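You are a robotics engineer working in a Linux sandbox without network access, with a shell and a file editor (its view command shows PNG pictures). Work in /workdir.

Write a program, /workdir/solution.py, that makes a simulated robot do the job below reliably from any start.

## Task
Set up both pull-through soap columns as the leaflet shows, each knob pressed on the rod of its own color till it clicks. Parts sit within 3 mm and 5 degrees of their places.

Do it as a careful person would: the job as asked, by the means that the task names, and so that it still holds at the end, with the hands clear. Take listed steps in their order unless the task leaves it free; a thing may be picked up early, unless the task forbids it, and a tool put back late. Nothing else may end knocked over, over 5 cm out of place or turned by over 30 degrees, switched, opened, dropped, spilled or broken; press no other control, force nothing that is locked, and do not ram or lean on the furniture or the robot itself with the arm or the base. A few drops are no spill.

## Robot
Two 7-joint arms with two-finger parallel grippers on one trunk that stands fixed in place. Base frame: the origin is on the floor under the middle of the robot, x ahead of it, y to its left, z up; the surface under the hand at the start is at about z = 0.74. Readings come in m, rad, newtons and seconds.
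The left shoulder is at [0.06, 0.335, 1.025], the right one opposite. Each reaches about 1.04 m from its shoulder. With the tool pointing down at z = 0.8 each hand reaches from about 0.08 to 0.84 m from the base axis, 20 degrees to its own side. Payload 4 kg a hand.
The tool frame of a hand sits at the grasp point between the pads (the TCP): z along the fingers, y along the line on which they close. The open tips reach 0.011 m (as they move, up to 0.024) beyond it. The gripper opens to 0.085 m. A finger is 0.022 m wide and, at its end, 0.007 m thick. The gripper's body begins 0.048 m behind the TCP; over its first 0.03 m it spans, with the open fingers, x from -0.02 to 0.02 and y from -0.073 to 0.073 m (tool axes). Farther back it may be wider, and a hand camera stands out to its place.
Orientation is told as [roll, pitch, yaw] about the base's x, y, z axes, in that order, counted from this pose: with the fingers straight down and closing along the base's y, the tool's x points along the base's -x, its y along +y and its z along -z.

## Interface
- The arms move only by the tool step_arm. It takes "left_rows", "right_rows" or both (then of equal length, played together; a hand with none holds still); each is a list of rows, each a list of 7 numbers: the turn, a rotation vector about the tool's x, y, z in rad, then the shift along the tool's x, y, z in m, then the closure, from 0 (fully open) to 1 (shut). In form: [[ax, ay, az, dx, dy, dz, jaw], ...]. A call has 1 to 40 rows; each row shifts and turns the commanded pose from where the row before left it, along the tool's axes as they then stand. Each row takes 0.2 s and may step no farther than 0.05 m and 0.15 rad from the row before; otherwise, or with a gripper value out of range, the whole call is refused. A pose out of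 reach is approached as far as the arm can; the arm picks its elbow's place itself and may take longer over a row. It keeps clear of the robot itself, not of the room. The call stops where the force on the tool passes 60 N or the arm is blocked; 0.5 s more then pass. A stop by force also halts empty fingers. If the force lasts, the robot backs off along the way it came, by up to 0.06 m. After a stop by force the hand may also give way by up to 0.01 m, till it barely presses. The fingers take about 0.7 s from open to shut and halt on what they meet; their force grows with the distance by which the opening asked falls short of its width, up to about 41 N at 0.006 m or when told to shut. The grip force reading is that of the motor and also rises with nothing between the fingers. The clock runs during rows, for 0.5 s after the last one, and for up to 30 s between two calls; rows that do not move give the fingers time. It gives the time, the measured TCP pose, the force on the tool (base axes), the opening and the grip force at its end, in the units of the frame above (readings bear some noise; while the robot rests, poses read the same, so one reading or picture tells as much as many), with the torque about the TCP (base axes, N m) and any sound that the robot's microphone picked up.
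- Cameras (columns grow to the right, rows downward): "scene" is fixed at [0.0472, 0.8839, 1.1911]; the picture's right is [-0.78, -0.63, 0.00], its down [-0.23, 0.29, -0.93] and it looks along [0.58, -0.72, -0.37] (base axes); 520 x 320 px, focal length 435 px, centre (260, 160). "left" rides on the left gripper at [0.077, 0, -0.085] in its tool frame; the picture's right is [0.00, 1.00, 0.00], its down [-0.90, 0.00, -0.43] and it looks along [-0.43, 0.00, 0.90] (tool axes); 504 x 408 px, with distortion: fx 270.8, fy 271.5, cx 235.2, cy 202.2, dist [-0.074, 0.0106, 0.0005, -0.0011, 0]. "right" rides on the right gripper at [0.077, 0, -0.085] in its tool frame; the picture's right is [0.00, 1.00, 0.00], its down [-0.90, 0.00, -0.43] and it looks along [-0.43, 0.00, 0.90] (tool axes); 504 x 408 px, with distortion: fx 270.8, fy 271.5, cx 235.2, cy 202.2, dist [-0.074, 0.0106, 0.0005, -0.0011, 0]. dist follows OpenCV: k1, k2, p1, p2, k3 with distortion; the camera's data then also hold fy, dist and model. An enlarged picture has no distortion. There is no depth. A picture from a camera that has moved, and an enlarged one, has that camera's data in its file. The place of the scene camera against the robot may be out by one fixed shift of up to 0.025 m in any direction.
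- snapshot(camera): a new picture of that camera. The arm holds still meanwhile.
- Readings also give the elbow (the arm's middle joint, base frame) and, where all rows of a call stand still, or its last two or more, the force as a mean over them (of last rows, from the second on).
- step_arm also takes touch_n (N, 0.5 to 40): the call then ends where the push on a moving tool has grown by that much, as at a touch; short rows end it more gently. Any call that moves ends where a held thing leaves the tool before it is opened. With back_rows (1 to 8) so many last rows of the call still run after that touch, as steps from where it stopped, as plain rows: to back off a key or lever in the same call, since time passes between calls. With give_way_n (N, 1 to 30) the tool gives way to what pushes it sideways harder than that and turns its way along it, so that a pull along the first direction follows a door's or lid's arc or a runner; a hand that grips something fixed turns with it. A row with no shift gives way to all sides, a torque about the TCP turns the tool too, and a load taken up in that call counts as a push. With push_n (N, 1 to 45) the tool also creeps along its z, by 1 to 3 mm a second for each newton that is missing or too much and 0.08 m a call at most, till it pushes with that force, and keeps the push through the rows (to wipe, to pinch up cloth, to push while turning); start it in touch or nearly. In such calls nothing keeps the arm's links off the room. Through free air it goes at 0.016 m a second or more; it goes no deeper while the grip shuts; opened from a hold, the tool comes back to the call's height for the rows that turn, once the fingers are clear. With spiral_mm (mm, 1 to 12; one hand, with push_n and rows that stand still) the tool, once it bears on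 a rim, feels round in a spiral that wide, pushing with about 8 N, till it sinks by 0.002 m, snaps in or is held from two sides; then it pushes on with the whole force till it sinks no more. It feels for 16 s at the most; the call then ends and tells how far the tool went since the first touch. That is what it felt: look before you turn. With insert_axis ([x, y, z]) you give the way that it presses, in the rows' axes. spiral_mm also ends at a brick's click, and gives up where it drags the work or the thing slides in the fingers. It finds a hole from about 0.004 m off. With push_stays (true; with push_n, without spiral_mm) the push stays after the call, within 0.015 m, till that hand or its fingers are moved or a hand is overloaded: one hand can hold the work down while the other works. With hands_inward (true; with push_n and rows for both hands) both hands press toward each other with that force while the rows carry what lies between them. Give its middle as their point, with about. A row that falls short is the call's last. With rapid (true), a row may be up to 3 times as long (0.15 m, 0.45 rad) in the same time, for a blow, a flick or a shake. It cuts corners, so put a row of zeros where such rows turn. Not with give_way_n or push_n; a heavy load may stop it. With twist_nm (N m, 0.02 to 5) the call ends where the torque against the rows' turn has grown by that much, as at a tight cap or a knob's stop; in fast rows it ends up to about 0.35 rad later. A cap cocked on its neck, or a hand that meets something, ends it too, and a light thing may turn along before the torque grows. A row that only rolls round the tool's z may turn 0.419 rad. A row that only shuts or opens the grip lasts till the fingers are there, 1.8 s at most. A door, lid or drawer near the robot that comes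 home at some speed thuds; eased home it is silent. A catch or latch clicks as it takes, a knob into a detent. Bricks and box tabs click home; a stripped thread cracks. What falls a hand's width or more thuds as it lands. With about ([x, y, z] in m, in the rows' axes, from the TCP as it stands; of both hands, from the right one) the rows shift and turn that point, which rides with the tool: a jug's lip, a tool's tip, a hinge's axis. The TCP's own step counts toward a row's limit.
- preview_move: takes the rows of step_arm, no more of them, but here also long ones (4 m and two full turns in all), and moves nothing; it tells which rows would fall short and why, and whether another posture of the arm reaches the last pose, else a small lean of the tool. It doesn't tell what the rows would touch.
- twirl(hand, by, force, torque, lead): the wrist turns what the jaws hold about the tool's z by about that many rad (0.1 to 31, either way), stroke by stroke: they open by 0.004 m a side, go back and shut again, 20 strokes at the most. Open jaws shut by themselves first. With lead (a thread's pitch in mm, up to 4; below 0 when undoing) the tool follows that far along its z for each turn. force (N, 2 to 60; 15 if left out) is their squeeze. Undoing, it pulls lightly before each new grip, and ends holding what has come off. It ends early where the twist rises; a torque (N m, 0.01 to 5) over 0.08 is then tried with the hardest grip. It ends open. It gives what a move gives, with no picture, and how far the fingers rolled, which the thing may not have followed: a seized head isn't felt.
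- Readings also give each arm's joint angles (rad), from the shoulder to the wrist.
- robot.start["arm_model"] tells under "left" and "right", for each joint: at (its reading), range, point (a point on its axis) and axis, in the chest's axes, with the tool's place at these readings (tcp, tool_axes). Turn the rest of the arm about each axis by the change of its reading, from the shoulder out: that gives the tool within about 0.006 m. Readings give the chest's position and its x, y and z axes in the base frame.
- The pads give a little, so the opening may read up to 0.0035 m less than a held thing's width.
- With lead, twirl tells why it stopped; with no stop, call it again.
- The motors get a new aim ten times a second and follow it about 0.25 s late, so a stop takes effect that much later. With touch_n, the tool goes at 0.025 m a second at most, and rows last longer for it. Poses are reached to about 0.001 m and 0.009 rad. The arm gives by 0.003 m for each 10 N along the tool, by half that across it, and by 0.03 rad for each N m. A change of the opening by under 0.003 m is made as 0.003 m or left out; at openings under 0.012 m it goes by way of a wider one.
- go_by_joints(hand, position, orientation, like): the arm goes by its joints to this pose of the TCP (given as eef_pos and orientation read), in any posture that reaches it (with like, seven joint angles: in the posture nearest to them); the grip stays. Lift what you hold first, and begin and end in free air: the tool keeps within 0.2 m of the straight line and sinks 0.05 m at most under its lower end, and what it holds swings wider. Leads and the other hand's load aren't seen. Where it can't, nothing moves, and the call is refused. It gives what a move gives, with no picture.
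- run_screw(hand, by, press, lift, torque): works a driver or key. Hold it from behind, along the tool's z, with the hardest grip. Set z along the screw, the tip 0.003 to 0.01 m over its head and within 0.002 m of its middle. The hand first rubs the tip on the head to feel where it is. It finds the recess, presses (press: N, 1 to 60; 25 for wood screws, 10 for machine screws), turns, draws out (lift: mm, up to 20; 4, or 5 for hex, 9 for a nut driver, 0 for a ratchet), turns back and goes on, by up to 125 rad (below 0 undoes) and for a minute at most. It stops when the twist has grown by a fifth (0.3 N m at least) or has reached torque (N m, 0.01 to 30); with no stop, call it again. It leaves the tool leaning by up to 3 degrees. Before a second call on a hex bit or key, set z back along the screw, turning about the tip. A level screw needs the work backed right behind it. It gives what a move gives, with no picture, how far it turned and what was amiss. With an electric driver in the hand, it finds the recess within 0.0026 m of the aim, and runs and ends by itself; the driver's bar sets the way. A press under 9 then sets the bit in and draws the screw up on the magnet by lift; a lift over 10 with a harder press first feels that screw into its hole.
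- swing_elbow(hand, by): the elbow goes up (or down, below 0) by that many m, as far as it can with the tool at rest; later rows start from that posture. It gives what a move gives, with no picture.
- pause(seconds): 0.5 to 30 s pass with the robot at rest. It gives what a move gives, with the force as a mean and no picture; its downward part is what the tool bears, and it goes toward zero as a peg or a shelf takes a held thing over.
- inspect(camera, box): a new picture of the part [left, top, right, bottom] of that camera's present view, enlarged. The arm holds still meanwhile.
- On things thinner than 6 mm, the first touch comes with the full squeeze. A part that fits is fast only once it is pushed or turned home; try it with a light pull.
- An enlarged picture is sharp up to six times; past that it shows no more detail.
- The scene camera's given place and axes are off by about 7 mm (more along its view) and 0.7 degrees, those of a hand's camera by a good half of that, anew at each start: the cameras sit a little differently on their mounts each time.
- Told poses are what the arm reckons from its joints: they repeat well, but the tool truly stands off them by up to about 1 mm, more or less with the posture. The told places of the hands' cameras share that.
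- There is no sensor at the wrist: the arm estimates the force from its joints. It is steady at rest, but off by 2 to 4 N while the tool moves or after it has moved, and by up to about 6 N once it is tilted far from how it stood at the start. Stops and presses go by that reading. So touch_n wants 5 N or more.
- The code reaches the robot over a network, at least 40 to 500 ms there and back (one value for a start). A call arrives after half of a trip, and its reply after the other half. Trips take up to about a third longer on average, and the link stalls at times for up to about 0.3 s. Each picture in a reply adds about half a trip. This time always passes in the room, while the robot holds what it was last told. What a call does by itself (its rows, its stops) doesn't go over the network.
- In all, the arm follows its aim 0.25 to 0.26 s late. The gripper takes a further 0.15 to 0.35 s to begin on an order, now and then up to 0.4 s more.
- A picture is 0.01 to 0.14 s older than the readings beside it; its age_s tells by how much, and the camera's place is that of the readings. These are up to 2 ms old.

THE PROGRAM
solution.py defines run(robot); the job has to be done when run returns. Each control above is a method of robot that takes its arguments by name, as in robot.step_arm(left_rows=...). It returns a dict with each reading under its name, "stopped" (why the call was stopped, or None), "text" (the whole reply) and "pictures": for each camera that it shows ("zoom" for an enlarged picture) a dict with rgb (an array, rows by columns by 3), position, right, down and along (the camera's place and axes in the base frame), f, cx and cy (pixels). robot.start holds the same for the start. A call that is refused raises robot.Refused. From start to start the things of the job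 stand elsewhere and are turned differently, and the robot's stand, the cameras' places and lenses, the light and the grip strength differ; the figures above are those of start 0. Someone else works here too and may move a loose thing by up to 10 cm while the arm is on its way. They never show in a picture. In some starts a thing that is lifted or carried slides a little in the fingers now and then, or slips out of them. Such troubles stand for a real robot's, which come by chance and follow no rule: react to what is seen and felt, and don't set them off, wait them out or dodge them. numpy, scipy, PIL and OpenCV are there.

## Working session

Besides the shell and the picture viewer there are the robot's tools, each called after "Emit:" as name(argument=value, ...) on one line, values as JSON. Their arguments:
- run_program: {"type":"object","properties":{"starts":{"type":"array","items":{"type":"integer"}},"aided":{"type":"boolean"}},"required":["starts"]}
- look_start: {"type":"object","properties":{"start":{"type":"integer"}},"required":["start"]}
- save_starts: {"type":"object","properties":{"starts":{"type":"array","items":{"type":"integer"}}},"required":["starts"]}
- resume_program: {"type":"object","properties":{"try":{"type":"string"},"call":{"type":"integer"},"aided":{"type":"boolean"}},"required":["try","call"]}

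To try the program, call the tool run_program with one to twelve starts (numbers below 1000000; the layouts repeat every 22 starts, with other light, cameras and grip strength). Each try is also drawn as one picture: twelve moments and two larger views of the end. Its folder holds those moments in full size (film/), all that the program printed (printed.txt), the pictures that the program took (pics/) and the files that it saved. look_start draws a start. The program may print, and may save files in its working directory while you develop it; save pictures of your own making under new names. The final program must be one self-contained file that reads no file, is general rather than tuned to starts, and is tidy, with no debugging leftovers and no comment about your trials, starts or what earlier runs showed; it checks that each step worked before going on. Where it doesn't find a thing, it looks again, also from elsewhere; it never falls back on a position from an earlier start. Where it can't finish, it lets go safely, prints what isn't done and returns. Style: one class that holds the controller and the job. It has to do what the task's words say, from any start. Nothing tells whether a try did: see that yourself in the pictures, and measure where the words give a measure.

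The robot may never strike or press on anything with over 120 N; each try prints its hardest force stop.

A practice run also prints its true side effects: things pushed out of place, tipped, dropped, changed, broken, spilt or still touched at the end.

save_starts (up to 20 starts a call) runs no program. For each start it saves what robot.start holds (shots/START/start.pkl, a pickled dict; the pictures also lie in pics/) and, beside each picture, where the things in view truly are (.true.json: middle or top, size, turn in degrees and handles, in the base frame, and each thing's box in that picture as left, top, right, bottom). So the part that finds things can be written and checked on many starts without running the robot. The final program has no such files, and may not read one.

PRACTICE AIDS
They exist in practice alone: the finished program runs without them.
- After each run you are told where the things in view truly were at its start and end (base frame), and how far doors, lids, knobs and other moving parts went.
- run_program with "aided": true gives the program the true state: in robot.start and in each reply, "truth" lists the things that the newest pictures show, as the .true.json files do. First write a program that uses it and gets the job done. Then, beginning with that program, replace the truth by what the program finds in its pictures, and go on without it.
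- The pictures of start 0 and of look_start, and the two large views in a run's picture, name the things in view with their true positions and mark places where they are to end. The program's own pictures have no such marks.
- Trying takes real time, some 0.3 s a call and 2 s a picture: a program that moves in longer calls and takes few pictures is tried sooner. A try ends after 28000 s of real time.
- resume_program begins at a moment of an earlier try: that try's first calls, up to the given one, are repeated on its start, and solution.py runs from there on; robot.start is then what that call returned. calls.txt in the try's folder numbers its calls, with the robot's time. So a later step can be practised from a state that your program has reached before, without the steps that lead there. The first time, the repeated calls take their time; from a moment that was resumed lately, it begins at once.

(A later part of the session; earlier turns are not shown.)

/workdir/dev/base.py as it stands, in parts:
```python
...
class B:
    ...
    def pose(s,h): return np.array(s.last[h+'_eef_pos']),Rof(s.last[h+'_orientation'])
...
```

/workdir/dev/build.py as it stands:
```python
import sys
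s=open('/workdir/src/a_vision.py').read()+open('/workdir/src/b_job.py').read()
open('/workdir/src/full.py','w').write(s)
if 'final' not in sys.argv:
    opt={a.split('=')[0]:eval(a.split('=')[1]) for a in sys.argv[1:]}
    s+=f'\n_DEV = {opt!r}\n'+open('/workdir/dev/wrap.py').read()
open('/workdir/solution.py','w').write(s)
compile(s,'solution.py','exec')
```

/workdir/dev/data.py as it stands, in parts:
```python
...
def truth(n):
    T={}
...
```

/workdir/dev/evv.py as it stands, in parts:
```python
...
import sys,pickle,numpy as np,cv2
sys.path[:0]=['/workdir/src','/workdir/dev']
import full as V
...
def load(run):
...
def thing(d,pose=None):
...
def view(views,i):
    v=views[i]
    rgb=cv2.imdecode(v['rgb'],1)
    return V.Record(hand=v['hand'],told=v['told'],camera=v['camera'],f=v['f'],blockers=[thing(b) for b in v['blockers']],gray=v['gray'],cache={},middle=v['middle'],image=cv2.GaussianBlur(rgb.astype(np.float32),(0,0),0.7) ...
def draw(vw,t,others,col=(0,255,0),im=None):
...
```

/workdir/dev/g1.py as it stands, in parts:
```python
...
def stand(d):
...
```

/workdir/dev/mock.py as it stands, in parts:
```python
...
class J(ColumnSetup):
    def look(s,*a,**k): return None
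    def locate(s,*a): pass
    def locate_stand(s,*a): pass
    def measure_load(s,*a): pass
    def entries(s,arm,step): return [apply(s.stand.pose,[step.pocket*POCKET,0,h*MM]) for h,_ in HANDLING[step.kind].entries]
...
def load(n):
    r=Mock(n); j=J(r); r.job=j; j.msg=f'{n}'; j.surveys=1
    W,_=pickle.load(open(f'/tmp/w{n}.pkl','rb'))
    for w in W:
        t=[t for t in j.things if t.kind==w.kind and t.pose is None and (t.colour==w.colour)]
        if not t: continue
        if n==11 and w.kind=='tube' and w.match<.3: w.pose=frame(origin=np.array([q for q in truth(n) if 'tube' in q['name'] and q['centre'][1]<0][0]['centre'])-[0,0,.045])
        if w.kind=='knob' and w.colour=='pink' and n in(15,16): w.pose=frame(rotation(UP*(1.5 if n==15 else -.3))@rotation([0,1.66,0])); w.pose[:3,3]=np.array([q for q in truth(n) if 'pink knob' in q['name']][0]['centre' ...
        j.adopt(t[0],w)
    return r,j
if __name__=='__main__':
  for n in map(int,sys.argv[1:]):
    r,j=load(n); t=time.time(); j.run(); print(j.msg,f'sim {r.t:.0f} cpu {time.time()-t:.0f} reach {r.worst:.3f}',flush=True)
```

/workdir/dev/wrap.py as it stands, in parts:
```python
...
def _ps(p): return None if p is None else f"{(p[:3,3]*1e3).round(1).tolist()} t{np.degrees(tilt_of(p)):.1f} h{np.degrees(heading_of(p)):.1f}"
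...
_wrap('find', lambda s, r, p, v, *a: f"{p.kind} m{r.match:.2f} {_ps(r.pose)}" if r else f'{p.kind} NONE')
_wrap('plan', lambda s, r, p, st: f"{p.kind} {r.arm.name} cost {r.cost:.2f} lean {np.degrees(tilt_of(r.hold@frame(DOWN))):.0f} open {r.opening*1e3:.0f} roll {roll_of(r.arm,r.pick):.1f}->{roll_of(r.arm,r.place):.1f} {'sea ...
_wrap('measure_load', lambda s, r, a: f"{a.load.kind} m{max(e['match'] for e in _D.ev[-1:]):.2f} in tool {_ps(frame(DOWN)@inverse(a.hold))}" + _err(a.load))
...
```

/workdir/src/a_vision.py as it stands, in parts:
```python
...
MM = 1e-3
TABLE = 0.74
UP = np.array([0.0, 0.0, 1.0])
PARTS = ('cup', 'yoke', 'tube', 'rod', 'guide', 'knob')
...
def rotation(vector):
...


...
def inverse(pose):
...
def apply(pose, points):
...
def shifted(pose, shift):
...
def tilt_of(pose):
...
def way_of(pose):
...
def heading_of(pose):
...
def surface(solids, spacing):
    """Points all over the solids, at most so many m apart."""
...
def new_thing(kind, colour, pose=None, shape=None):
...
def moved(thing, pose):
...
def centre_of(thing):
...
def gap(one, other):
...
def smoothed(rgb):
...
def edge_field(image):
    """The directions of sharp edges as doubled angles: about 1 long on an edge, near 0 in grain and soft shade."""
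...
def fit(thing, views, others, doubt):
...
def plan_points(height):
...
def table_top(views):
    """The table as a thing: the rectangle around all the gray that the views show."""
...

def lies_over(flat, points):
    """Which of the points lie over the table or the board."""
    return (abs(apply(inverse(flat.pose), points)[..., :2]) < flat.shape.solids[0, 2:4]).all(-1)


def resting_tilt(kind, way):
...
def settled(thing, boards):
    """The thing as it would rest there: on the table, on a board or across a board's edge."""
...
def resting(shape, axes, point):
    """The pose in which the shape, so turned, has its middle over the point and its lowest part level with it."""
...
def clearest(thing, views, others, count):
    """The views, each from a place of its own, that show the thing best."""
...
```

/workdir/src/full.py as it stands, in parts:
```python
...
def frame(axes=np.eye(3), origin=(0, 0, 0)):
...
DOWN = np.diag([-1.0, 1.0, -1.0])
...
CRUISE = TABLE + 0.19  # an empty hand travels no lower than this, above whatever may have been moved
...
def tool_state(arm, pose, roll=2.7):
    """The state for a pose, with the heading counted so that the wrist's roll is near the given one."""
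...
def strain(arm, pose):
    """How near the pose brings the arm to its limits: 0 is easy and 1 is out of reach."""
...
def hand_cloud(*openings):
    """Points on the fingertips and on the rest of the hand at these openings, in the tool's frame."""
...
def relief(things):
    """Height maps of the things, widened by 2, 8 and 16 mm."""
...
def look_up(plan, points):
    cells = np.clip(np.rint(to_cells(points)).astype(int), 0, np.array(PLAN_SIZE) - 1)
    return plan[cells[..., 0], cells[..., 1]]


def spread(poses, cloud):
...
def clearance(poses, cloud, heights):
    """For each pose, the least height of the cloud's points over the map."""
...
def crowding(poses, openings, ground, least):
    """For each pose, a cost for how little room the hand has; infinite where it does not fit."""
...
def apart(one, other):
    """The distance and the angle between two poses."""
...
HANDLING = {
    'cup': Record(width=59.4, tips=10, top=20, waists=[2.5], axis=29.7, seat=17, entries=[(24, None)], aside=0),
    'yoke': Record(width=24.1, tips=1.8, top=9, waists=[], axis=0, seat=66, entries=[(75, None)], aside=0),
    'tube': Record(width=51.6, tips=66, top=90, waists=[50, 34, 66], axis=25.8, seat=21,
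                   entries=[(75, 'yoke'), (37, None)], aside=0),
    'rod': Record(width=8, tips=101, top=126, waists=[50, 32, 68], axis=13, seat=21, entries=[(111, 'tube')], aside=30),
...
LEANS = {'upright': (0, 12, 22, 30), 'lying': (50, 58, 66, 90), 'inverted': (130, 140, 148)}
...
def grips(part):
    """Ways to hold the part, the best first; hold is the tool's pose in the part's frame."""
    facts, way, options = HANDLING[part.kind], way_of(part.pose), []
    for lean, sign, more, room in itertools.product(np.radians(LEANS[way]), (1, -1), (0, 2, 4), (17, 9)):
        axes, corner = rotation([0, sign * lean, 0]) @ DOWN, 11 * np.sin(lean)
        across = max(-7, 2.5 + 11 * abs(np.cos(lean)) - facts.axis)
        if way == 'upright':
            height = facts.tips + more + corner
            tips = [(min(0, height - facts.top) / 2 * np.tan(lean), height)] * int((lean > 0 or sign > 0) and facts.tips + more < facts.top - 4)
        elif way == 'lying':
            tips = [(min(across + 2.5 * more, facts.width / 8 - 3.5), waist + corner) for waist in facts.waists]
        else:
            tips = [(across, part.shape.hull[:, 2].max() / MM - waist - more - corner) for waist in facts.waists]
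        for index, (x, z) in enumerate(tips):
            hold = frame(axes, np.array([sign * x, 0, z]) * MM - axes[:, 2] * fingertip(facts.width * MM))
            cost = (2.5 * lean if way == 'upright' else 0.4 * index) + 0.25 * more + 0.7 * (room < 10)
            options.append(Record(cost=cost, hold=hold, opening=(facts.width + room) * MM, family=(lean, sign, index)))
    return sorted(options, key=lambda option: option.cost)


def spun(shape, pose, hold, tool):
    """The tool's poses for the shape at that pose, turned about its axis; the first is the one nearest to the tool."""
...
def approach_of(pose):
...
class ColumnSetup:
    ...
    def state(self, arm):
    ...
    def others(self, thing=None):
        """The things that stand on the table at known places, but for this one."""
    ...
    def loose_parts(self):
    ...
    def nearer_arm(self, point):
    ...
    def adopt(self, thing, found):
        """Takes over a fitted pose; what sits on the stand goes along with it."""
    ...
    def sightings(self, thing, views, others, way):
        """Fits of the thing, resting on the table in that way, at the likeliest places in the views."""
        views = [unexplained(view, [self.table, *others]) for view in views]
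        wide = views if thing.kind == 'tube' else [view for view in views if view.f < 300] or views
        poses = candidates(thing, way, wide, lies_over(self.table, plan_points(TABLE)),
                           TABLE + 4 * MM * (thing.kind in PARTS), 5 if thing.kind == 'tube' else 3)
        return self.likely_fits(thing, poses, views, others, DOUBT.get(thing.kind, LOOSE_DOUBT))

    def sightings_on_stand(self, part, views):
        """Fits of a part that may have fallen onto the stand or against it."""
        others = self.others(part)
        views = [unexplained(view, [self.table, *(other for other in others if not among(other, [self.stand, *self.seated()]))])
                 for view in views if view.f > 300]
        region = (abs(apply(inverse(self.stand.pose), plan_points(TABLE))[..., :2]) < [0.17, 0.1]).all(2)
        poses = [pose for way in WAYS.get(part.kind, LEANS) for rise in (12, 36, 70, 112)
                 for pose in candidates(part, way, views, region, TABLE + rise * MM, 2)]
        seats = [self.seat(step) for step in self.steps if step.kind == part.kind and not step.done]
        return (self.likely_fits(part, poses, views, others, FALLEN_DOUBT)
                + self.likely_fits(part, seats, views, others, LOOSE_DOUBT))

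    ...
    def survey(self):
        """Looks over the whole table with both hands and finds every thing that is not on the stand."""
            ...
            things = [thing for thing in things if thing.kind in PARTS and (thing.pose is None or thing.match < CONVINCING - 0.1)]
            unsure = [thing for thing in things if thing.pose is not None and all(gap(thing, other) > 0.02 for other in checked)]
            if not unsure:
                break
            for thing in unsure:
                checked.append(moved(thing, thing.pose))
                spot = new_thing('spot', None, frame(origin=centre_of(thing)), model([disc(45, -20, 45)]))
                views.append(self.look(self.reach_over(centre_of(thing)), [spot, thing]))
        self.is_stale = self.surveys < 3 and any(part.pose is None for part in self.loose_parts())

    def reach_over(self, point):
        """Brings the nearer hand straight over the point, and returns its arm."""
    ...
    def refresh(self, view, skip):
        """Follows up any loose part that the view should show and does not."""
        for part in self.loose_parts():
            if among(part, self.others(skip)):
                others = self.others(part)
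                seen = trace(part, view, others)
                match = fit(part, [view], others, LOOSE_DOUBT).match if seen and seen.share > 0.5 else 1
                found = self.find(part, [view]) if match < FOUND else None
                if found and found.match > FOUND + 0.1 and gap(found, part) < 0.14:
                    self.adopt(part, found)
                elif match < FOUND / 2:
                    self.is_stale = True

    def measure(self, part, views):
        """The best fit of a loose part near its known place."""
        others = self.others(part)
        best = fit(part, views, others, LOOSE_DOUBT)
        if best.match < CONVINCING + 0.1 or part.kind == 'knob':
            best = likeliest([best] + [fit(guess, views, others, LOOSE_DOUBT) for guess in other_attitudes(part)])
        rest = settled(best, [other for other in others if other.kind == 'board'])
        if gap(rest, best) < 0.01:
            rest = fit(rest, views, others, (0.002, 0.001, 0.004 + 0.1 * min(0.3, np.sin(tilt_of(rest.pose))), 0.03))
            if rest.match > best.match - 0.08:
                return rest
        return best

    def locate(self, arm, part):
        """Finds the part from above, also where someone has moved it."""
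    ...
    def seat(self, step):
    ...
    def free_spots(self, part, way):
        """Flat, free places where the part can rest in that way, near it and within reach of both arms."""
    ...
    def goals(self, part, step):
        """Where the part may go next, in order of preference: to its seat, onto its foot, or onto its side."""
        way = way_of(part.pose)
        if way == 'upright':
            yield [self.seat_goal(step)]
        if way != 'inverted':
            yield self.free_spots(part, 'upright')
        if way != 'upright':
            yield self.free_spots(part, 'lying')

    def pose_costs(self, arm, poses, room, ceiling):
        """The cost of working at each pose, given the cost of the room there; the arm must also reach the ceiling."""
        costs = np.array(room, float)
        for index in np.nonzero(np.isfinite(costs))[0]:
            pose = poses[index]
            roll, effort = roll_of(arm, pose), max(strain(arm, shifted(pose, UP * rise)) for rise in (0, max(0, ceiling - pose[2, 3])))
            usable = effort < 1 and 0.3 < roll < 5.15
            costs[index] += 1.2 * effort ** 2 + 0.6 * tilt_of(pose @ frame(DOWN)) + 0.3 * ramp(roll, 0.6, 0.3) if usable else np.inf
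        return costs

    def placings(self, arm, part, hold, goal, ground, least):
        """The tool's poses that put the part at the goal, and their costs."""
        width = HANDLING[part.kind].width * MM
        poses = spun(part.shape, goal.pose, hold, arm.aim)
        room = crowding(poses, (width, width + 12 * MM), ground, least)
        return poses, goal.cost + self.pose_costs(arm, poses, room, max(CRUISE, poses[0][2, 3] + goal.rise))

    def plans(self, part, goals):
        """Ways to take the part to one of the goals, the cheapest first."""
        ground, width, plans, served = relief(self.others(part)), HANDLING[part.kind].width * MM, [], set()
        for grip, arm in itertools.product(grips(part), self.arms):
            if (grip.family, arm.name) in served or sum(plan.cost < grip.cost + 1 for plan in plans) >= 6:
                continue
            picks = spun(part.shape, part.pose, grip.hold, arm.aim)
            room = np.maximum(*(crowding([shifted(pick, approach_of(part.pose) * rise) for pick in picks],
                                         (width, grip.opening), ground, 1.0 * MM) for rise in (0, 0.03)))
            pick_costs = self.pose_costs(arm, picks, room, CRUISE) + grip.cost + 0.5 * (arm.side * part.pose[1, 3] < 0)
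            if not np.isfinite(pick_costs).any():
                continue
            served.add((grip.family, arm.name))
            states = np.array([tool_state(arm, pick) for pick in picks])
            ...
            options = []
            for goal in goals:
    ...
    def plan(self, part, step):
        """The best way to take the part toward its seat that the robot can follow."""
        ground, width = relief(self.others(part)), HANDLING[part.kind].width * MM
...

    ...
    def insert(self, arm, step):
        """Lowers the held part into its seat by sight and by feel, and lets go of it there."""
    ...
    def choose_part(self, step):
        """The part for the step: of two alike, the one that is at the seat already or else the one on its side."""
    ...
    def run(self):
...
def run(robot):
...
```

```bash
cd /workdir && python - <<'EOF'
def edit(p,*pairs):
    s=open(p).read()
    for a,b in pairs:
        assert s.count(a)==1,(s.count(a),a)
        s=s.replace(a,b)
    open(p,'w').write(s)
edit('src/a_vision.py',('''def lies_over(flat, points):
    """Which of the points lie over the table or the board."""
    return (abs(apply(inverse(flat.pose), points)[..., :2]) < flat.shape.solids[0, 2:4]).all(-1)''','''def lies_over(flat, points, margin=0.0):
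    """Which of the points lie over the flat thing, that far or farther inside its edge."""
    return (abs(apply(inverse(flat.pose), points)[..., :2]) < flat.shape.solids[0, 2:4] - margin).all(-1)'''))
edit('src/b_job.py',("lies_over(self.table, plan_points(TABLE)),\n                           TABLE + 4 * MM * (thing.kind in PARTS), 5 if","lies_over(self.table, plan_points(TABLE), 0.012),\n                           TABLE + 4 * MM * (thing.kind in PARTS), 7 if"),
("(abs(apply(inverse(self.stand.pose), plan_points(TABLE))[..., :2]) < [0.17, 0.1]).all(2)","lies_over(self.stand, plan_points(TABLE), -0.05)"))
edit('dev/evv.py',("image=cv2.GaussianBlur(rgb.astype(np.float32),(0,0),0.7),rgb=rgb)","rgb=rgb,size=np.array(rgb.shape[1::-1]),edges=V.edge_field(V.smoothed(rgb)),novel=True)"))
open('dev/ed.py','w').write('''def edit(p,*pairs):
    p={'a':'/workdir/src/a_vision.py','b':'/workdir/src/b_job.py','w':'/workdir/dev/wrap.py'}.get(p,p); s=open(p).read()
    for q in pairs:
        if len(q)==3:
            i=s.index(q[0]); j=s.index(q[1],i); s=s[:i]+q[2]+s[j:]
        else:
            assert s.count(q[0])==1,(s.count(q[0]),q[0]); s=s.replace(*q)
    open(p,'w').write(s)
''')
EOF
python dev/build.py; cat > dev/mkw.py <<'EOF'
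import sys,pickle; sys.path[:0]=['/workdir/dev','/workdir/src']
from full import *
out={}
for n in range(22):
    W,views=pickle.load(open(f'/tmp/w{n}.pkl','rb'))
    for v in views:
        v.rgb=np.clip(v.image,0,255).astype(np.uint8); v.size=np.array(v.rgb.shape[1::-1]); v.edges=edge_field(v.image.astype(np.float32)); v.novel=True; v.cache={}
    out[n]=([(w.kind,w.colour,w.pose,w.match) for w in W],table_top(views))
pickle.dump(out,open('/workdir/dev/worlds.pkl','wb'))
EOF
OMP_NUM_THREADS=1 python dev/mkw.py; python - <<'EOF'
import sys; sys.path.insert(0,'/workdir/dev')
from ed import edit
edit('/workdir/dev/mock.py',("""    W,_=pickle.load(open(f'/tmp/w{n}.pkl','rb'))
    for w in W:
""","""    W,j.table=pickle.load(open('/workdir/dev/worlds.pkl','rb'))[n]; j.is_stale=False
    for w in W:
        w=Record(**{**vars(new_thing(*w[:3])),'match':w[3]})
"""),("    def locate(s,*a): pass\n","    def locate(s,*a): pass\n    def survey(s): raise KeyError('survey')\n"),
("        j.adopt(t[0],w)\n","        if w.kind in PARTS and way_of(w.pose)=='lying': w=settled(w,[b for b in j.others() if b.kind=='board'])\n        j.adopt(t[0],w)\n"),
("    r,j=load(n); t=time.time(); j.run(); print","    r,j=load(n); t=time.time()\n    try: j.run()\n    except KeyError: pass\n    print"))
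EOF
(OMP_NUM_THREADS=1 python dev/mock.py 0 1 2 3 4 5 6 7 8 9 10 | grep -v Both > /tmp/o1 2>&1 &  OMP_NUM_THREADS=1 python dev/mock.py 11 12 13 14 15 16 17 18 19 20 21 | grep -v Both > /tmp/o2 2>&1; wait); cat /tmp/o1 /tmp/o2
```

```text
0 cR0/0.1 cL0/0.0 yL0/0.7 tL0/0.0 tR0/0.0 rR0/0.3 rL0/0.1 gL0/0.6 gR30/2.6 kR0/0.6 kR12/1.5 sim 275 cpu 14 reach 0.707
1 cR0/0.0 cL0/0.0 yL0/0.7 tL0/0.0 tR0/0.1 rR0/0.0 rL0/0.1 gL0/1.3 gR12/1.4 kR0/0.8 kR0/0.7 sim 279 cpu 14 reach 0.681
2 cR0/0.1 cL0/0.1 yL0/0.0 tL0/0.0 tR0/0.1 rR0/0.1 rL0/0.0 gL12/1.4 gR0/0.6 kR12/1.4 kR0/1.1 sim 274 cpu 16 reach 0.681
3 cR0/0.5 cL0/0.1 yL0/0.8 tL0/0.0 tR0/0.2 rR12/0.8 rL0/0.0 gL30/2.6 gR12/1.4 kR0/0.9 kR0/0.7 sim 278 cpu 12 reach 0.710
4 cR12/0.8 cL0/0.0 yL0/0.1 tL0/0.1 tR0/0.0 rR0/0.0 rL0/0.0 gL12/2.1 gR12/1.4 kR0/0.7 kR0/0.7 sim 278 cpu 14 reach 0.680
5 cR0/0.0 cL0/0.0 yL0/1.4 tL0/0.1 tR0/0.0 rR0/0.0 rL0/0.1 gL12/1.7 gR12/1.3 kR0/0.7 kR0/0.8 sim 287 cpu 14 reach 0.684
6 cR0/0.1 cL0/0.0 yL0/0.7 tL0/0.0 tR0/0.2 rL0/0.5 rL0/0.0 gL22/2.0 gL12/2.2 kR0/0.8 kR12/1.5 sim 275 cpu 12 reach 0.705
7 cR0/0.1 cL12/0.7 yL0/1.3 tL0/0.0 tR0/0.0 rR0/0.0 rL0/0.0 gL22/2.2 gR12/1.5 kR0/0.6 kR0/0.6 sim 283 cpu 12 reach 0.687
8 cR0/0.4 cL0/0.0 yL0/0.7 tL0/0.0 tR0/0.0 rR0/0.0 rL0/0.1 gL22/2.2 gR12/1.5 kR0/0.6 kR22/1.9 sim 287 cpu 14 reach 0.684
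9 cR0/0.1 cL0/0.2 yL0/0.7 tL0/0.2 tR0/0.0 rR0/0.0 rL0/0.8 gL0/1.4 gR12/1.4 kR0/0.7 kR0/0.6 sim 274 cpu 12 reach 0.722
10 cR0/0.0 cL0/0.1 yL0/0.7 tL0/0.1 tR0/0.0 rR0/0.0 rL0/0.8 gL22/2.2 gR22/2.0 kR0/0.7 kR0/1.2 sim 284 cpu 12 reach 0.721
11 cR0/0.0 cL0/0.3 yL0/0.8 tL0/0.0 tR0/0.0 rR0/0.0 rL0/0.0 gL0/0.6 gR12/1.4 kR0/0.6 kR0/0.7 sim 278 cpu 13 reach 0.715
12 cR0/0.1 cL0/0.6 yL0/0.5 tL0/0.2 tR0/0.0 rR0/0.0 rL0/0.0 gL0/1.1 gR30/2.5 kR0/1.2 kR12/1.3 sim 272 cpu 12 reach 0.670
13 cR0/0.0 cL0/0.0 yL0/0.1 tL0/0.0 tR0/0.0 rR0/0.0 rL0/0.0 gL12/1.7 gR12/1.7 kR0/0.6 kR0/0.8 sim 278 cpu 13 reach 0.704
14 cR0/0.1 cL12/1.1 yL0/0.1 tL0/0.0 tR0/0.0 rR0/0.0 rL0/0.0 gL12/1.4 gR12/1.4 kR0/0.1 kR0/0.7 sim 272 cpu 11 reach 0.687
15 cR0/0.0 cL0/0.0 yL0/1.1 tL0/0.1 tR0/0.0 rR0/0.0 rL0/0.4 gL12/2.1 gR30/2.4 kR0/0.7 kR58*/1.8 kL0/1.1 sim 312 cpu 14 reach 0.713
16 cR12/1.2 cL0/0.0 yL12/1.5 tL0/0.0 tR12/0.8 rR12/0.8 rL0/0.0 gL22/2.0 gR30/2.6 kR12/1.5 kR90*/1.0 kR58*/1.1 kL0/0.6 sim 336 cpu 20 reach 0.696
Mishap: the guide was not seen at the same place twice.
17 cR0/0.6 cL0/0.5 yL0/0.2 tL0/0.0 tR0/0.0 rR0/0.0 rL0/0.0 sim 232 cpu 9 reach 0.672
18 cR0/0.4 cL0/0.3 yL0/0.6 tL0/0.1 tR0/0.3 rR12/0.8 rL0/0.0 gL12/1.7 gR12/1.5 kR12/0.7 kR0/0.6 sim 276 cpu 13 reach 0.708
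Mishap: no hand can take the yoke from where it is.
19 cL0/0.5 cL0/0.1 sim 55 cpu 1 reach 0.666
20 cR0/0.0 cL0/0.0 yL0/0.8 tL0/0.0 tR0/0.0 rR0/0.0 rL0/0.0 gL30/2.4 gR0/1.3 kL0/1.2 kR0/0.7 sim 289 cpu 16 reach 0.678
21 cR0/0.0 cL0/0.1 yL0/0.7 tL0/0.0 tL0/0.6 rR0/0.0 rL0/0.1 gL22/2.7 gR0/0.9 kR0/0.7 kR0/0.6 sim 280 cpu 15 reach 0.654
```

```bash
cd /workdir && python - <<'EOF'
import sys; sys.path.insert(0,'/workdir/dev')
from ed import edit
edit('b',("def plans(self, part, goals):\n        \"\"\"Ways to take the part to one of the goals, the cheapest first.\"\"\"","def plans(self, part, goals, inertia):\n        \"\"\"Ways to take the part to one of the goals, the cheapest first; inertia favours the hand's present turn.\"\"\""),
("(0.5 if apart(arm.aim, picks[0])[0] < 0.22 else 0.08)","(0.08 + inertia * (apart(arm.aim, picks[0])[0] < 0.22))"),
("def plan(self, part, step):","def plan(self, part, step, inertia):"),("self.plans(part, goals)[:12]","self.plans(part, goals, inertia)[:12]"),
("plan = self.plan(part, step)","plan = self.plan(part, step, 0.3 * looks ** 2)"))
edit('w',("lambda s, r, p, st: f\"{p.kind} {r.arm.name}","lambda s, r, p, st, _: f\"{p.kind} {r.arm.name}"))
EOF
python dev/build.py; cat > dev/t10.py <<'EOF'
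import sys; sys.path[:0]=['/workdir/dev','/workdir/src']
from mock import *
r,j=load(19)
for t in j.things: print(t.kind,t.colour,None if t.pose is None else (centre_of(t).round(3).tolist(),round(np.degrees(tilt_of(t.pose))),round(np.degrees(heading_of(t.pose)))),round(t.match,2))
print([(q['name'],q['centre'],q.get('tilt')) for q in truth(19) if 'yoke' in q['name']])
p=[t for t in j.things if t.kind=='yoke'][0]; ground=relief([o for o in j.others(p) if o.kind!='cup'])
for g in grips(p):
    picks=spun(p.shape,p.pose,g.hold,j.arms[0].aim); tips,rest=hand_cloud(.0241,g.opening)
    if g.family[1]>0 and g.family[0]<.3: print(np.round(g.family,2),g.opening,(clearance(picks,tips,ground.tight)*1e3).round(1),(clearance(picks,rest,ground.loose)*1e3).round(1),[round(strain(a,shifted(picks[0],UP*.15)),2) for a in j.arms])
EOF
OMP_NUM_THREADS=1 python dev/t10.py; OMP_NUM_THREADS=1 python dev/mock.py 17
```

```text
leaflet white ([0.754, -0.124, 0.881], 2, 4) 0.86
stand brown ([0.425, -0.118, 0.778], 0, 170) 0.78
board tan ([0.416, 0.235, 0.742], 0, 97) 0.81
board tan ([0.404, -0.358, 0.743], 0, 87) 0.71
cup orange ([0.327, 0.108, 0.748], 10, 0) 0.72
cup orange ([0.264, -0.257, 0.754], 1, 0) 0.86
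yoke black ([0.557, 0.318, 0.741], 2, 43) 0.87
rod teal ([0.298, -0.377, 0.81], 0, 0) 0.83
rod pink ([0.426, 0.188, 0.801], 2, 0) 0.63
guide white ([0.506, -0.386, 0.755], 1, 0) 0.79
guide white ([0.274, 0.296, 0.747], 1, 0) 0.85
knob teal ([0.466, -0.461, 0.759], 8, 0) 0.79
knob pink ([0.545, -0.257, 0.757], 8, 0) 0.73
ring brown ([0.407, -0.307, 0.747], 0, 0) 0.82
ring brown ([0.421, 0.19, 0.747], 0, 0) 0.41
tube None ([0.38, 0.311, 0.782], 2, 0) 0.68
tube None ([0.377, -0.415, 0.792], 0, 0) 0.61
[('double ring yoke', [0.553, 0.318, 0.75], 0)]
[0. 1. 0.] 0.041100000000000005 [-8.1 -8.1] [9.6 9.6] [np.float64(0.0), np.float64(1.0)]
[0. 1. 0.] 0.041100000000000005 [-6.1 -6.1] [11.6 11.6] [np.float64(0.0), np.float64(1.0)]
[0.21 1.   0.  ] 0.041100000000000005 [-7.1 -8.1] [10.3  9. ] [np.float64(0.0), np.float64(1.0)]
[0. 1. 0.] 0.033100000000000004 [-8.1 -8.1] [9.6 9.6] [np.float64(0.0), np.float64(1.0)]
[0.21 1.   0.  ] 0.041100000000000005 [-5.1 -6.1] [12.3 11. ] [np.float64(0.0), np.float64(1.0)]
[0. 1. 0.] 0.033100000000000004 [-6.1 -6.1] [11.6 11.6] [np.float64(0.0), np.float64(1.0)]
[0.21 1.   0.  ] 0.033100000000000004 [-7.1 -8.1] [10.3  9. ] [np.float64(0.0), np.float64(1.0)]
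[0.21 1.   0.  ] 0.033100000000000004 [-5.1 -6.1] [12.3 11. ] [np.float64(0.0), np.float64(1.0)]
Mishap: the guide was not seen at the same place twice.
17 cR0/0.6 cL0/0.5 yL0/0.2 tL0/0.0 tR0/0.0 rR0/0.0 rL0/0.0 sim 232 cpu 9 reach 0.672
```

View /workdir/shots/19/pics/000_scene.png

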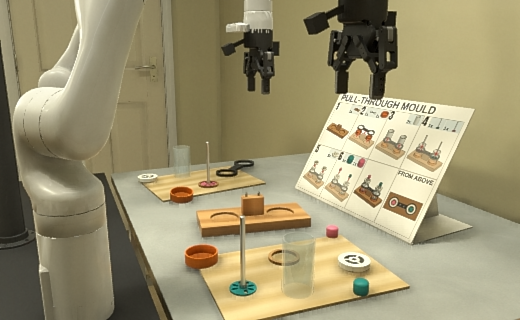

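```bash
cd /workdir && cat > dev/t10.py <<'EOF'
import sys; sys.path[:0]=['/workdir/dev','/workdir/src']
from mock import *
r,j=load(17)
old=J.plan
def plan(s,part,*a):
    p=old(s,part,*a)
    if part.kind=='guide': print(p.arm.name,round(p.cost,2),tool_state(p.arm,p.pick).round(3),s.state(p.arm).round(3),p.opening,p.goal.step is None)
    return p
J.plan=plan
try: j.run()
except KeyError: pass
EOF
OMP_NUM_THREADS=1 python dev/t10.py
```

```text
left 2.6 [ 0.597  0.114  0.774  0.141 -0.339  0.027] [ 0.451 -0.067  0.953  0.     0.     0.85 ] 0.073 False
right 2.71 [ 0.599  0.114  0.773  0.093 -0.198 -0.079] [ 0.35 -0.45  1.05  0.   -0.   -0.85] 0.073 False
left 2.6 [ 0.597  0.114  0.774  0.141 -0.339  0.027] [ 0.35  0.45  1.05  0.   -0.    0.85] 0.073 False
right 2.71 [ 0.599  0.114  0.773  0.093 -0.198 -0.079] [ 0.35 -0.45  1.05  0.   -0.   -0.85] 0.073 False
left 2.6 [ 0.597  0.114  0.774  0.141 -0.339  0.027] [ 0.35  0.45  1.05  0.   -0.    0.85] 0.073 False
right 2.71 [ 0.599  0.114  0.773  0.093 -0.198 -0.079] [ 0.35 -0.45  1.05  0.   -0.   -0.85] 0.073 False
left 2.6 [ 0.597  0.114  0.774  0.141 -0.339  0.027] [ 0.35  0.45  1.05  0.   -0.    0.85] 0.073 False
Mishap: the guide was not seen at the same place twice.
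```

```bash
cd /workdir && python - <<'EOF'
import sys; sys.path.insert(0,'/workdir/dev')
from ed import edit
edit('b',("abs(states - self.state(arm))[:, 3:].sum(1) * (0.08 + inertia * (apart(arm.aim, picks[0])[0] < 0.22))","abs(states - self.state(arm))[:, 3:].sum(1) * (0.08 + inertia) + 2 * inertia * arm.is_parked"),
("""                        return plan
        raise RuntimeError(f'no hand can take the {part.kind} from where it is')
""","""                        return plan
        return None
"""),
("that the robot can follow.","that the robot can follow, or None."),
("""            plan = self.plan(part, step, 0.3 * looks ** 2)
""","""            plan = self.plan(part, step, 0.3 * looks ** 2)
            if not plan and looks:
                raise RuntimeError(f'no hand can take the {part.kind} from where it is')
            if not plan:
                self.locate(self.reach_over(centre_of(part)), part)
                continue
"""),
("        rest = settled(best, [other","    def locate(",'''        return self.at_rest(best, views, others)

    @staticmethod
    def at_rest(found, views, others):
        """The fit of a part that rests on the table or a board, if that agrees with the views; else the free fit."""
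        rest = settled(found, [other for other in others if other.kind == 'board'])
        if gap(rest, found) < 0.012:
            rest = fit(rest, views, others, (0.002, 0.001, 0.004 + 0.1 * min(0.3, np.sin(tilt_of(rest.pose))), 0.03))
            if rest.match > found.match - 0.08:
                return rest
        return found

'''),
("""        self.is_stale = self.surveys < 3""","""        for part in self.loose_parts():
            if part.pose is not None:
                others = self.others(part)
                self.adopt(part, self.at_rest(part, clearest(part, views, others, 3), others))
        self.is_stale = self.surveys < 3"""))
edit('w',("""{'seat' if r.goal.step else 'spot'}")""","""{'seat' if r.goal.step else 'spot '+_ps(r.goal.pose)}" if r else 'NONE')"""))
edit('/workdir/dev/mock.py',("        j.adopt(t[0],w)\n","        if w.kind=='yoke': w=settled(w,[b for b in j.others() if b.kind=='board'])\n        j.adopt(t[0],w)\n"))
EOF
python dev/build.py; OMP_NUM_THREADS=1 python dev/mock.py 17 19 | grep -v Both
cat > dev/t11.py <<'EOF'
"random fallen poses, planner only"
import sys,io,contextlib; sys.path[:0]=['/workdir/dev','/workdir/src']
from mock import *
for seed in range(int(sys.argv[1]),int(sys.argv[2])):
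    g=np.random.default_rng(seed); n=seed%22; r,j=load(n)
    kind,way=[('tube','lying'),('rod','lying'),('knob','lying'),('knob','inverted'),('cup','inverted'),('guide','inverted'),('cup','lying')][seed%7]
    k=g.choice([i for i,s in enumerate(j.steps) if s.kind==kind])
    for s in j.steps[:k]: s.part=j.choose_part(s); s.part.pose=j.seat(s); s.done=True
    step=j.steps[k]; p=j.choose_part(step); ground=relief(j.others(p)); p0=centre_of(p)
    while True:
        pt=p0+(centre_of(j.stand)-p0)*g.uniform(.1,.9)+g.normal(size=3)*.06; pt[2]=TABLE
        q=settled(moved(p,resting(p.shape,rotation(UP*g.uniform(0,7))@rotation([0,resting_tilt(kind,way),0]),pt)),[b for b in j.others() if b.kind=='board'])
        if lies_over(j.table,pt,.03) and look_up(ground.tight,apply(q.pose,surface(q.shape.solids,.004))).max()<TABLE+.007: break
    j.adopt(p,q); j.steps=j.steps[:k+1]; t=time.time(); out=io.StringIO()
    with contextlib.redirect_stdout(out):
        try: j.run()
        except KeyError: pass
    print(seed,kind,way,pt[:2].round(2),j.msg[2:],'OK' if step.done else 'FAIL '+out.getvalue()[:40],f'{time.time()-t:.0f}s',flush=True)
EOF
(OMP_NUM_THREADS=1 python dev/t11.py 0 28 > /tmp/o1 2>&1 &  OMP_NUM_THREADS=1 python dev/t11.py 28 56 > /tmp/o2 2>&1; wait); cat /tmp/o1 /tmp/o2
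```

```text
17 cR0/0.6 cL0/0.5 yL0/0.7 tL0/0.0 tR0/0.0 rR0/0.0 rL0/0.0 gR22/2.7 gR22/2.2 kR0/0.6 kR0/0.7 sim 286 cpu 13 reach 0.697
19 cL0/0.5 cL0/0.1 yL0/0.1 tL0/0.0 tR0/0.0 rR0/0.1 rL0/0.0 gL12/1.9 gR12/1.4 kR0/0.7 kR0/0.1 sim 282 cpu 13 reach 0.666
0 tube lying [ 0.72 -0.01] tR58*/2.2 tL0/0.0 OK 5s
1 rod lying [ 0.57 -0.16] rR58*/1.7 rR0/0.0 OK 10s
2 knob lying [ 0.39 -0.38] kR58*/1.3 kR0/0.6 OK 3s
3 knob inverted [ 0.57 -0.34] kR148*/1.5 kR58*/1.1 kR0/0.6 OK 5s
4 cup inverted [0.5  0.23] cL140*/1.7 cL58*/1.6 cR0/0.0 OK 9s
5 guide inverted [ 0.41 -0.22] gR130*/1.2 gR58*/1.6 gL12/1.4 OK 12s
6 cup lying [0.49 0.03] cL66*/1.7 cR0/0.1 OK 6s
7 tube lying [ 0.53 -0.1 ] tR66*/2.0 tR0/0.0 OK 13s
8 rod lying [0.4  0.39] rL90*/0.6 rR50*/2.1 rR0/0.3 OK 10s
9 knob lying [ 0.67 -0.16] kR90*/0.9 kR50*/1.7 kL0/0.6 OK 7s
10 knob inverted [ 0.36 -0.25]  kR130*/1.4 kL58*/1.5 kL0/0.7 OK 7s
11 cup inverted [ 0.72 -0.23]  cR148*/1.4 cR50*/1.6 cR0/0.5 OK 8s
12 guide inverted [ 0.38 -0.03]  gR148*/1.2 gR58*/1.6 gL30/2.5 OK 6s
13 cup lying [0.51 0.08]  cR66*/3.0 cL0/0.0 OK 3s
14 tube lying [0.58 0.16]  tL58*/2.6 tL0/0.0 OK 3s
15 rod lying [0.69 0.16]  rL58*/1.4 rL0/0.4 OK 4s
16 knob lying [ 0.62 -0.12]  FAIL Mishap: no hand can take the knob from w 1s
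17 knob inverted [ 0.5  -0.38]  kR130*/1.5 kR90*/0.3 kR58*/1.8 kL0/0.6 OK 7s
18 cup inverted [0.64 0.13]  cL130*/1.4 cL58*/1.5 cL0/0.0 OK 6s
19 guide inverted [ 0.49 -0.3 ]  gR130*/1.5 gR66*/2.9 gL12/1.4 OK 7s
20 cup lying [0.51 0.24]  cL50*/1.2 cL0/0.0 OK 2s
/workdir/src/full.py:1020: UserWarning: Gimbal lock detected. Setting third angle to zero since it is not possible to uniquely determine all angles.
  stopped = self.drive(arm, poses or [goal])
/workdir/src/full.py:1480: UserWarning: Gimbal lock detected. Setting third angle to zero since it is not possible to uniquely determine all angles.
  self.drive(arm, straight(arm.aim, shifted(place, -UP * 0.004), 0.0015), touch_n=6)
/workdir/src/full.py:1471: UserWarning: Gimbal lock detected. Setting third angle to zero since it is not possible to uniquely determine all angles.
  self.drive(arm, [arm.aim])
/workdir/src/full.py:1027: UserWarning: Gimbal lock detected. Setting third angle to zero since it is not possible to uniquely determine all angles.
  return self.drive(arm, straight(arm.aim, shifted(arm.aim, shift), step))
21 tube lying [0.42 0.18]  tL90*/3.5 tR0/0.0 OK 3s
22 rod lying [0.48 0.21] rL58*/1.5 rL0/0.0 OK 4s
23 knob lying [ 0.59 -0.26] kR66*/1.7 kR0/0.6 OK 2s
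24 knob inverted [ 0.31 -0.22] kR148*/1.4 kR58*/1.5 kR0/0.6 OK 10s
25 cup inverted [ 0.4  -0.01] cR140*/1.1 cR58*/1.2 cL0/0.0 OK 8s
26 guide inverted [ 0.44 -0.16] gR130*/1.2 gR58*/1.6 gR22/2.5 OK 5s
27 cup lying [ 0.67 -0.34] cR90*/0.5 cR90*/0.0 cR90*/0.0 cR90*/0.0 cR90*/0.0 cR90*/0.0 cR90*/0.0 cR90*/0.0 cR90*/0.0 cR90*/0.0 cR90*/0.0 cR90*/0.0 FAIL Not done: orange cup.
 44s
28 tube lying [ 0.62 -0.14] tR58*/1.1 tL0/0.0 OK 4s
29 rod lying [0.5  0.13] rL66*/1.6 rR0/0.0 OK 4s
30 knob lying [ 0.42 -0.08] kR90*/1.3 kL58*/2.1 kR0/0.6 OK 5s
31 knob inverted [ 0.57 -0.32] kR148*/1.6 kR90*/0.3 kR50*/1.7 kL0/0.8 OK 7s
32 cup inverted [0.48 0.08]  cL140*/1.3 cL58*/1.6 cL0/0.1 OK 5s
33 guide inverted [ 0.54 -0.2 ]  gR148*/1.5 gR58*/1.5 gR22/2.1 OK 14s
34 cup lying [0.63 0.1 ]  cL90*/0.7 cL58*/1.2 cL0/0.0 OK 7s
35 tube lying [0.59 0.26]  tL90*/0.7 tL58*/1.2 tL0/0.0 OK 21s
36 rod lying [ 0.56 -0.2 ]  rR66*/1.7 rR0/0.0 OK 9s
37 knob lying [ 0.66 -0.08]  FAIL Mishap: no hand can take the knob from w 1s
38 knob inverted [ 0.63 -0.2 ]  kR130*/1.9 kR66*/1.3 kR12/1.4 OK 7s
39 cup inverted [ 0.35 -0.06]  cR130*/1.2 cL50*/1.7 cR0/0.0 OK 4s
40 guide inverted [ 0.47 -0.02]  gR148*/1.4 gR58*/1.0 gL12/1.4 OK 5s
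41 cup lying [ 0.4  -0.02]  cR58*/2.4 cL0/0.0 OK 5s
42 tube lying [0.43 0.17]  tR66*/1.7 tR0/0.0 OK 9s
43 rod lying [0.37 0.18]  rL58*/1.2 rL0/0.0 OK 11s
44 knob lying [ 0.52 -0.05] kL90*/1.2 kR58*/1.0 kL0/0.6 OK 11s
45 knob inverted [ 0.62 -0.17] kR130*/1.5 kR50*/1.1 kR0/0.6 OK 8s
46 cup inverted [0.4  0.15] cL140*/1.7 cL50*/1.7 cL0/0.0 OK 5s
47 guide inverted [ 0.42 -0.04] gR140*/1.3 gR58*/1.7 gL30/2.5 OK 4s
48 cup lying [ 0.44 -0.15] cR90*/0.4 cR58*/1.6 cR0/0.5 OK 4s
49 tube lying [0.41 0.02] tL66*/1.1 tL0/0.0 OK 10s
50 rod lying [0.5  0.25] rL66*/3.6 rL0/0.0 OK 3s
51 knob lying [ 0.53 -0.1 ] kR58*/1.2 kR0/0.6 OK 3s
52 knob inverted [ 0.39 -0.11] kR148*/1.4 kR58*/1.5 kR0/0.6 OK 5s
53 cup inverted [0.58 0.09] cL140*/1.3 cL58*/1.6 cL0/0.2 OK 5s
54 guide inverted [0.49 0.12]  gL148*/1.4 gL58*/1.0 gL12/1.7 OK 4s
55 cup lying [0.52 0.09]  cL90*/0.4 cL58*/1.6 cL0/0.0 OK 5s
```

```bash
cd /workdir && python - <<'EOF'
import sys; sys.path.insert(0,'/workdir/dev')
from ed import edit
edit('b',("""            yield self.free_spots(part, 'lying')
""","""            ground = relief(self.others(part))
            yield [goal for goal in self.free_spots(part, 'lying') if self.can_be_stood_up(moved(part, goal.pose), ground)]

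    def can_be_stood_up(self, part, ground):
        grip = next(grip for grip in grips(part) if grip.family == (LEANS['lying'][1], 1, 0))
        return self.pickings(self.nearer_arm(part.pose[:3, 3]), part, grip, ground)[1].min() < 2
"""),
("""    for lean, sign, more, room in itertools.product(np.radians(LEANS[way]), (1, -1), (0, 2, 4), (17, 9)):
""","""    for degrees, sign, more, room in itertools.product(LEANS[way], (1, -1), (0, 2, 4), (17, 9)):
        lean = np.radians(degrees)
"""),("family=(lean, sign, index)","family=(degrees, sign, index)"),
("""            usable = effort < 1 and 0.3 < roll < 5.15
            costs[index] += 1.2 * effort ** 2 + 0.6 * tilt_of(pose @ frame(DOWN)) + 0.3""","""            lean = tilt_of(pose @ frame(DOWN))
            usable = effort < 1 and 0.3 < roll < 5.15 and lean < 1.35
            costs[index] += 1.2 * effort ** 2 + 0.6 * lean + 0.3"""),
("""    def placings(self""",'''    def pickings(self, arm, part, grip, ground):
        """The tool's poses that take the part with this grip, and their costs."""
        poses, openings = spun(part.shape, part.pose, grip.hold, arm.aim), (HANDLING[part.kind].width * MM, grip.opening)
        room = np.maximum(*(crowding([shifted(pose, approach_of(part.pose) * rise) for pose in poses], openings, ground, MM)
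                            for rise in (0, 0.03)))
        return poses, grip.cost + self.pose_costs(arm, poses, room, CRUISE) + 0.5 * (arm.side * part.pose[1, 3] < 0)

    def placings(self'''),
("            picks = spun(part.shape, part.pose, grip.hold","            if not np.isfinite(pick_costs).any()","            picks, pick_costs = self.pickings(arm, part, grip, ground)\n"),
("ground, width, plans, served = relief(self.others(part)), HANDLING[part.kind].width * MM, [], set()","ground, plans, served = relief(self.others(part)), [], set()"))
EOF
python dev/build.py; (OMP_NUM_THREADS=1 python dev/t11.py 27 28; OMP_NUM_THREADS=1 python dev/t11.py 21 22;  OMP_NUM_THREADS=1 python dev/t11.py 3 6) & OMP_NUM_THREADS=1 python dev/mock.py 16 15; wait; python -m pyflakes src/full.py 2>&1 | head
nohup sh -c 'while true; do echo $(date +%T) $(free -m | sed -n 2p) $(pgrep -c python); sleep 30; done' > /tmp/mem.log 2>&1 &
```

```text
27 cup lying [ 0.67 -0.34] cR90*/0.6 cR58*/1.1 cL0/0.1 OK 4s
21 tube lying [0.42 0.18]  tL90*/0.5 tR66*/1.1 tR0/0.0 OK 6s
Both columns are set up.
16 cR12/1.2 cL0/0.0 yL12/1.5 tL0/0.0 tR12/0.8 rR12/0.8 rL0/0.0 gL22/2.0 gR30/2.6 kR12/1.5 kR90*/1.0 kR58*/1.1 kL0/0.6 sim 336 cpu 16 reach 0.696
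3 knob inverted [ 0.57 -0.34] kR148*/1.5 kR58*/1.1 kR0/0.6 OK 5s
4 cup inverted [0.5  0.23] cL130*/2.2 cL58*/1.5 cL0/0.0 OK 7s
5 guide inverted [ 0.41 -0.22] gR130*/1.5 gR58*/1.1 gL12/1.9 OK 5s
Both columns are set up.
15 cR0/0.0 cL0/0.0 yL0/1.1 tL0/0.1 tR0/0.0 rR0/0.0 rL0/0.4 gL12/2.1 gR30/2.4 kR0/0.7 kR58*/1.8 kL0/1.1 sim 312 cpu 13 reach 0.713
python3.13: No module named pyflakes
```

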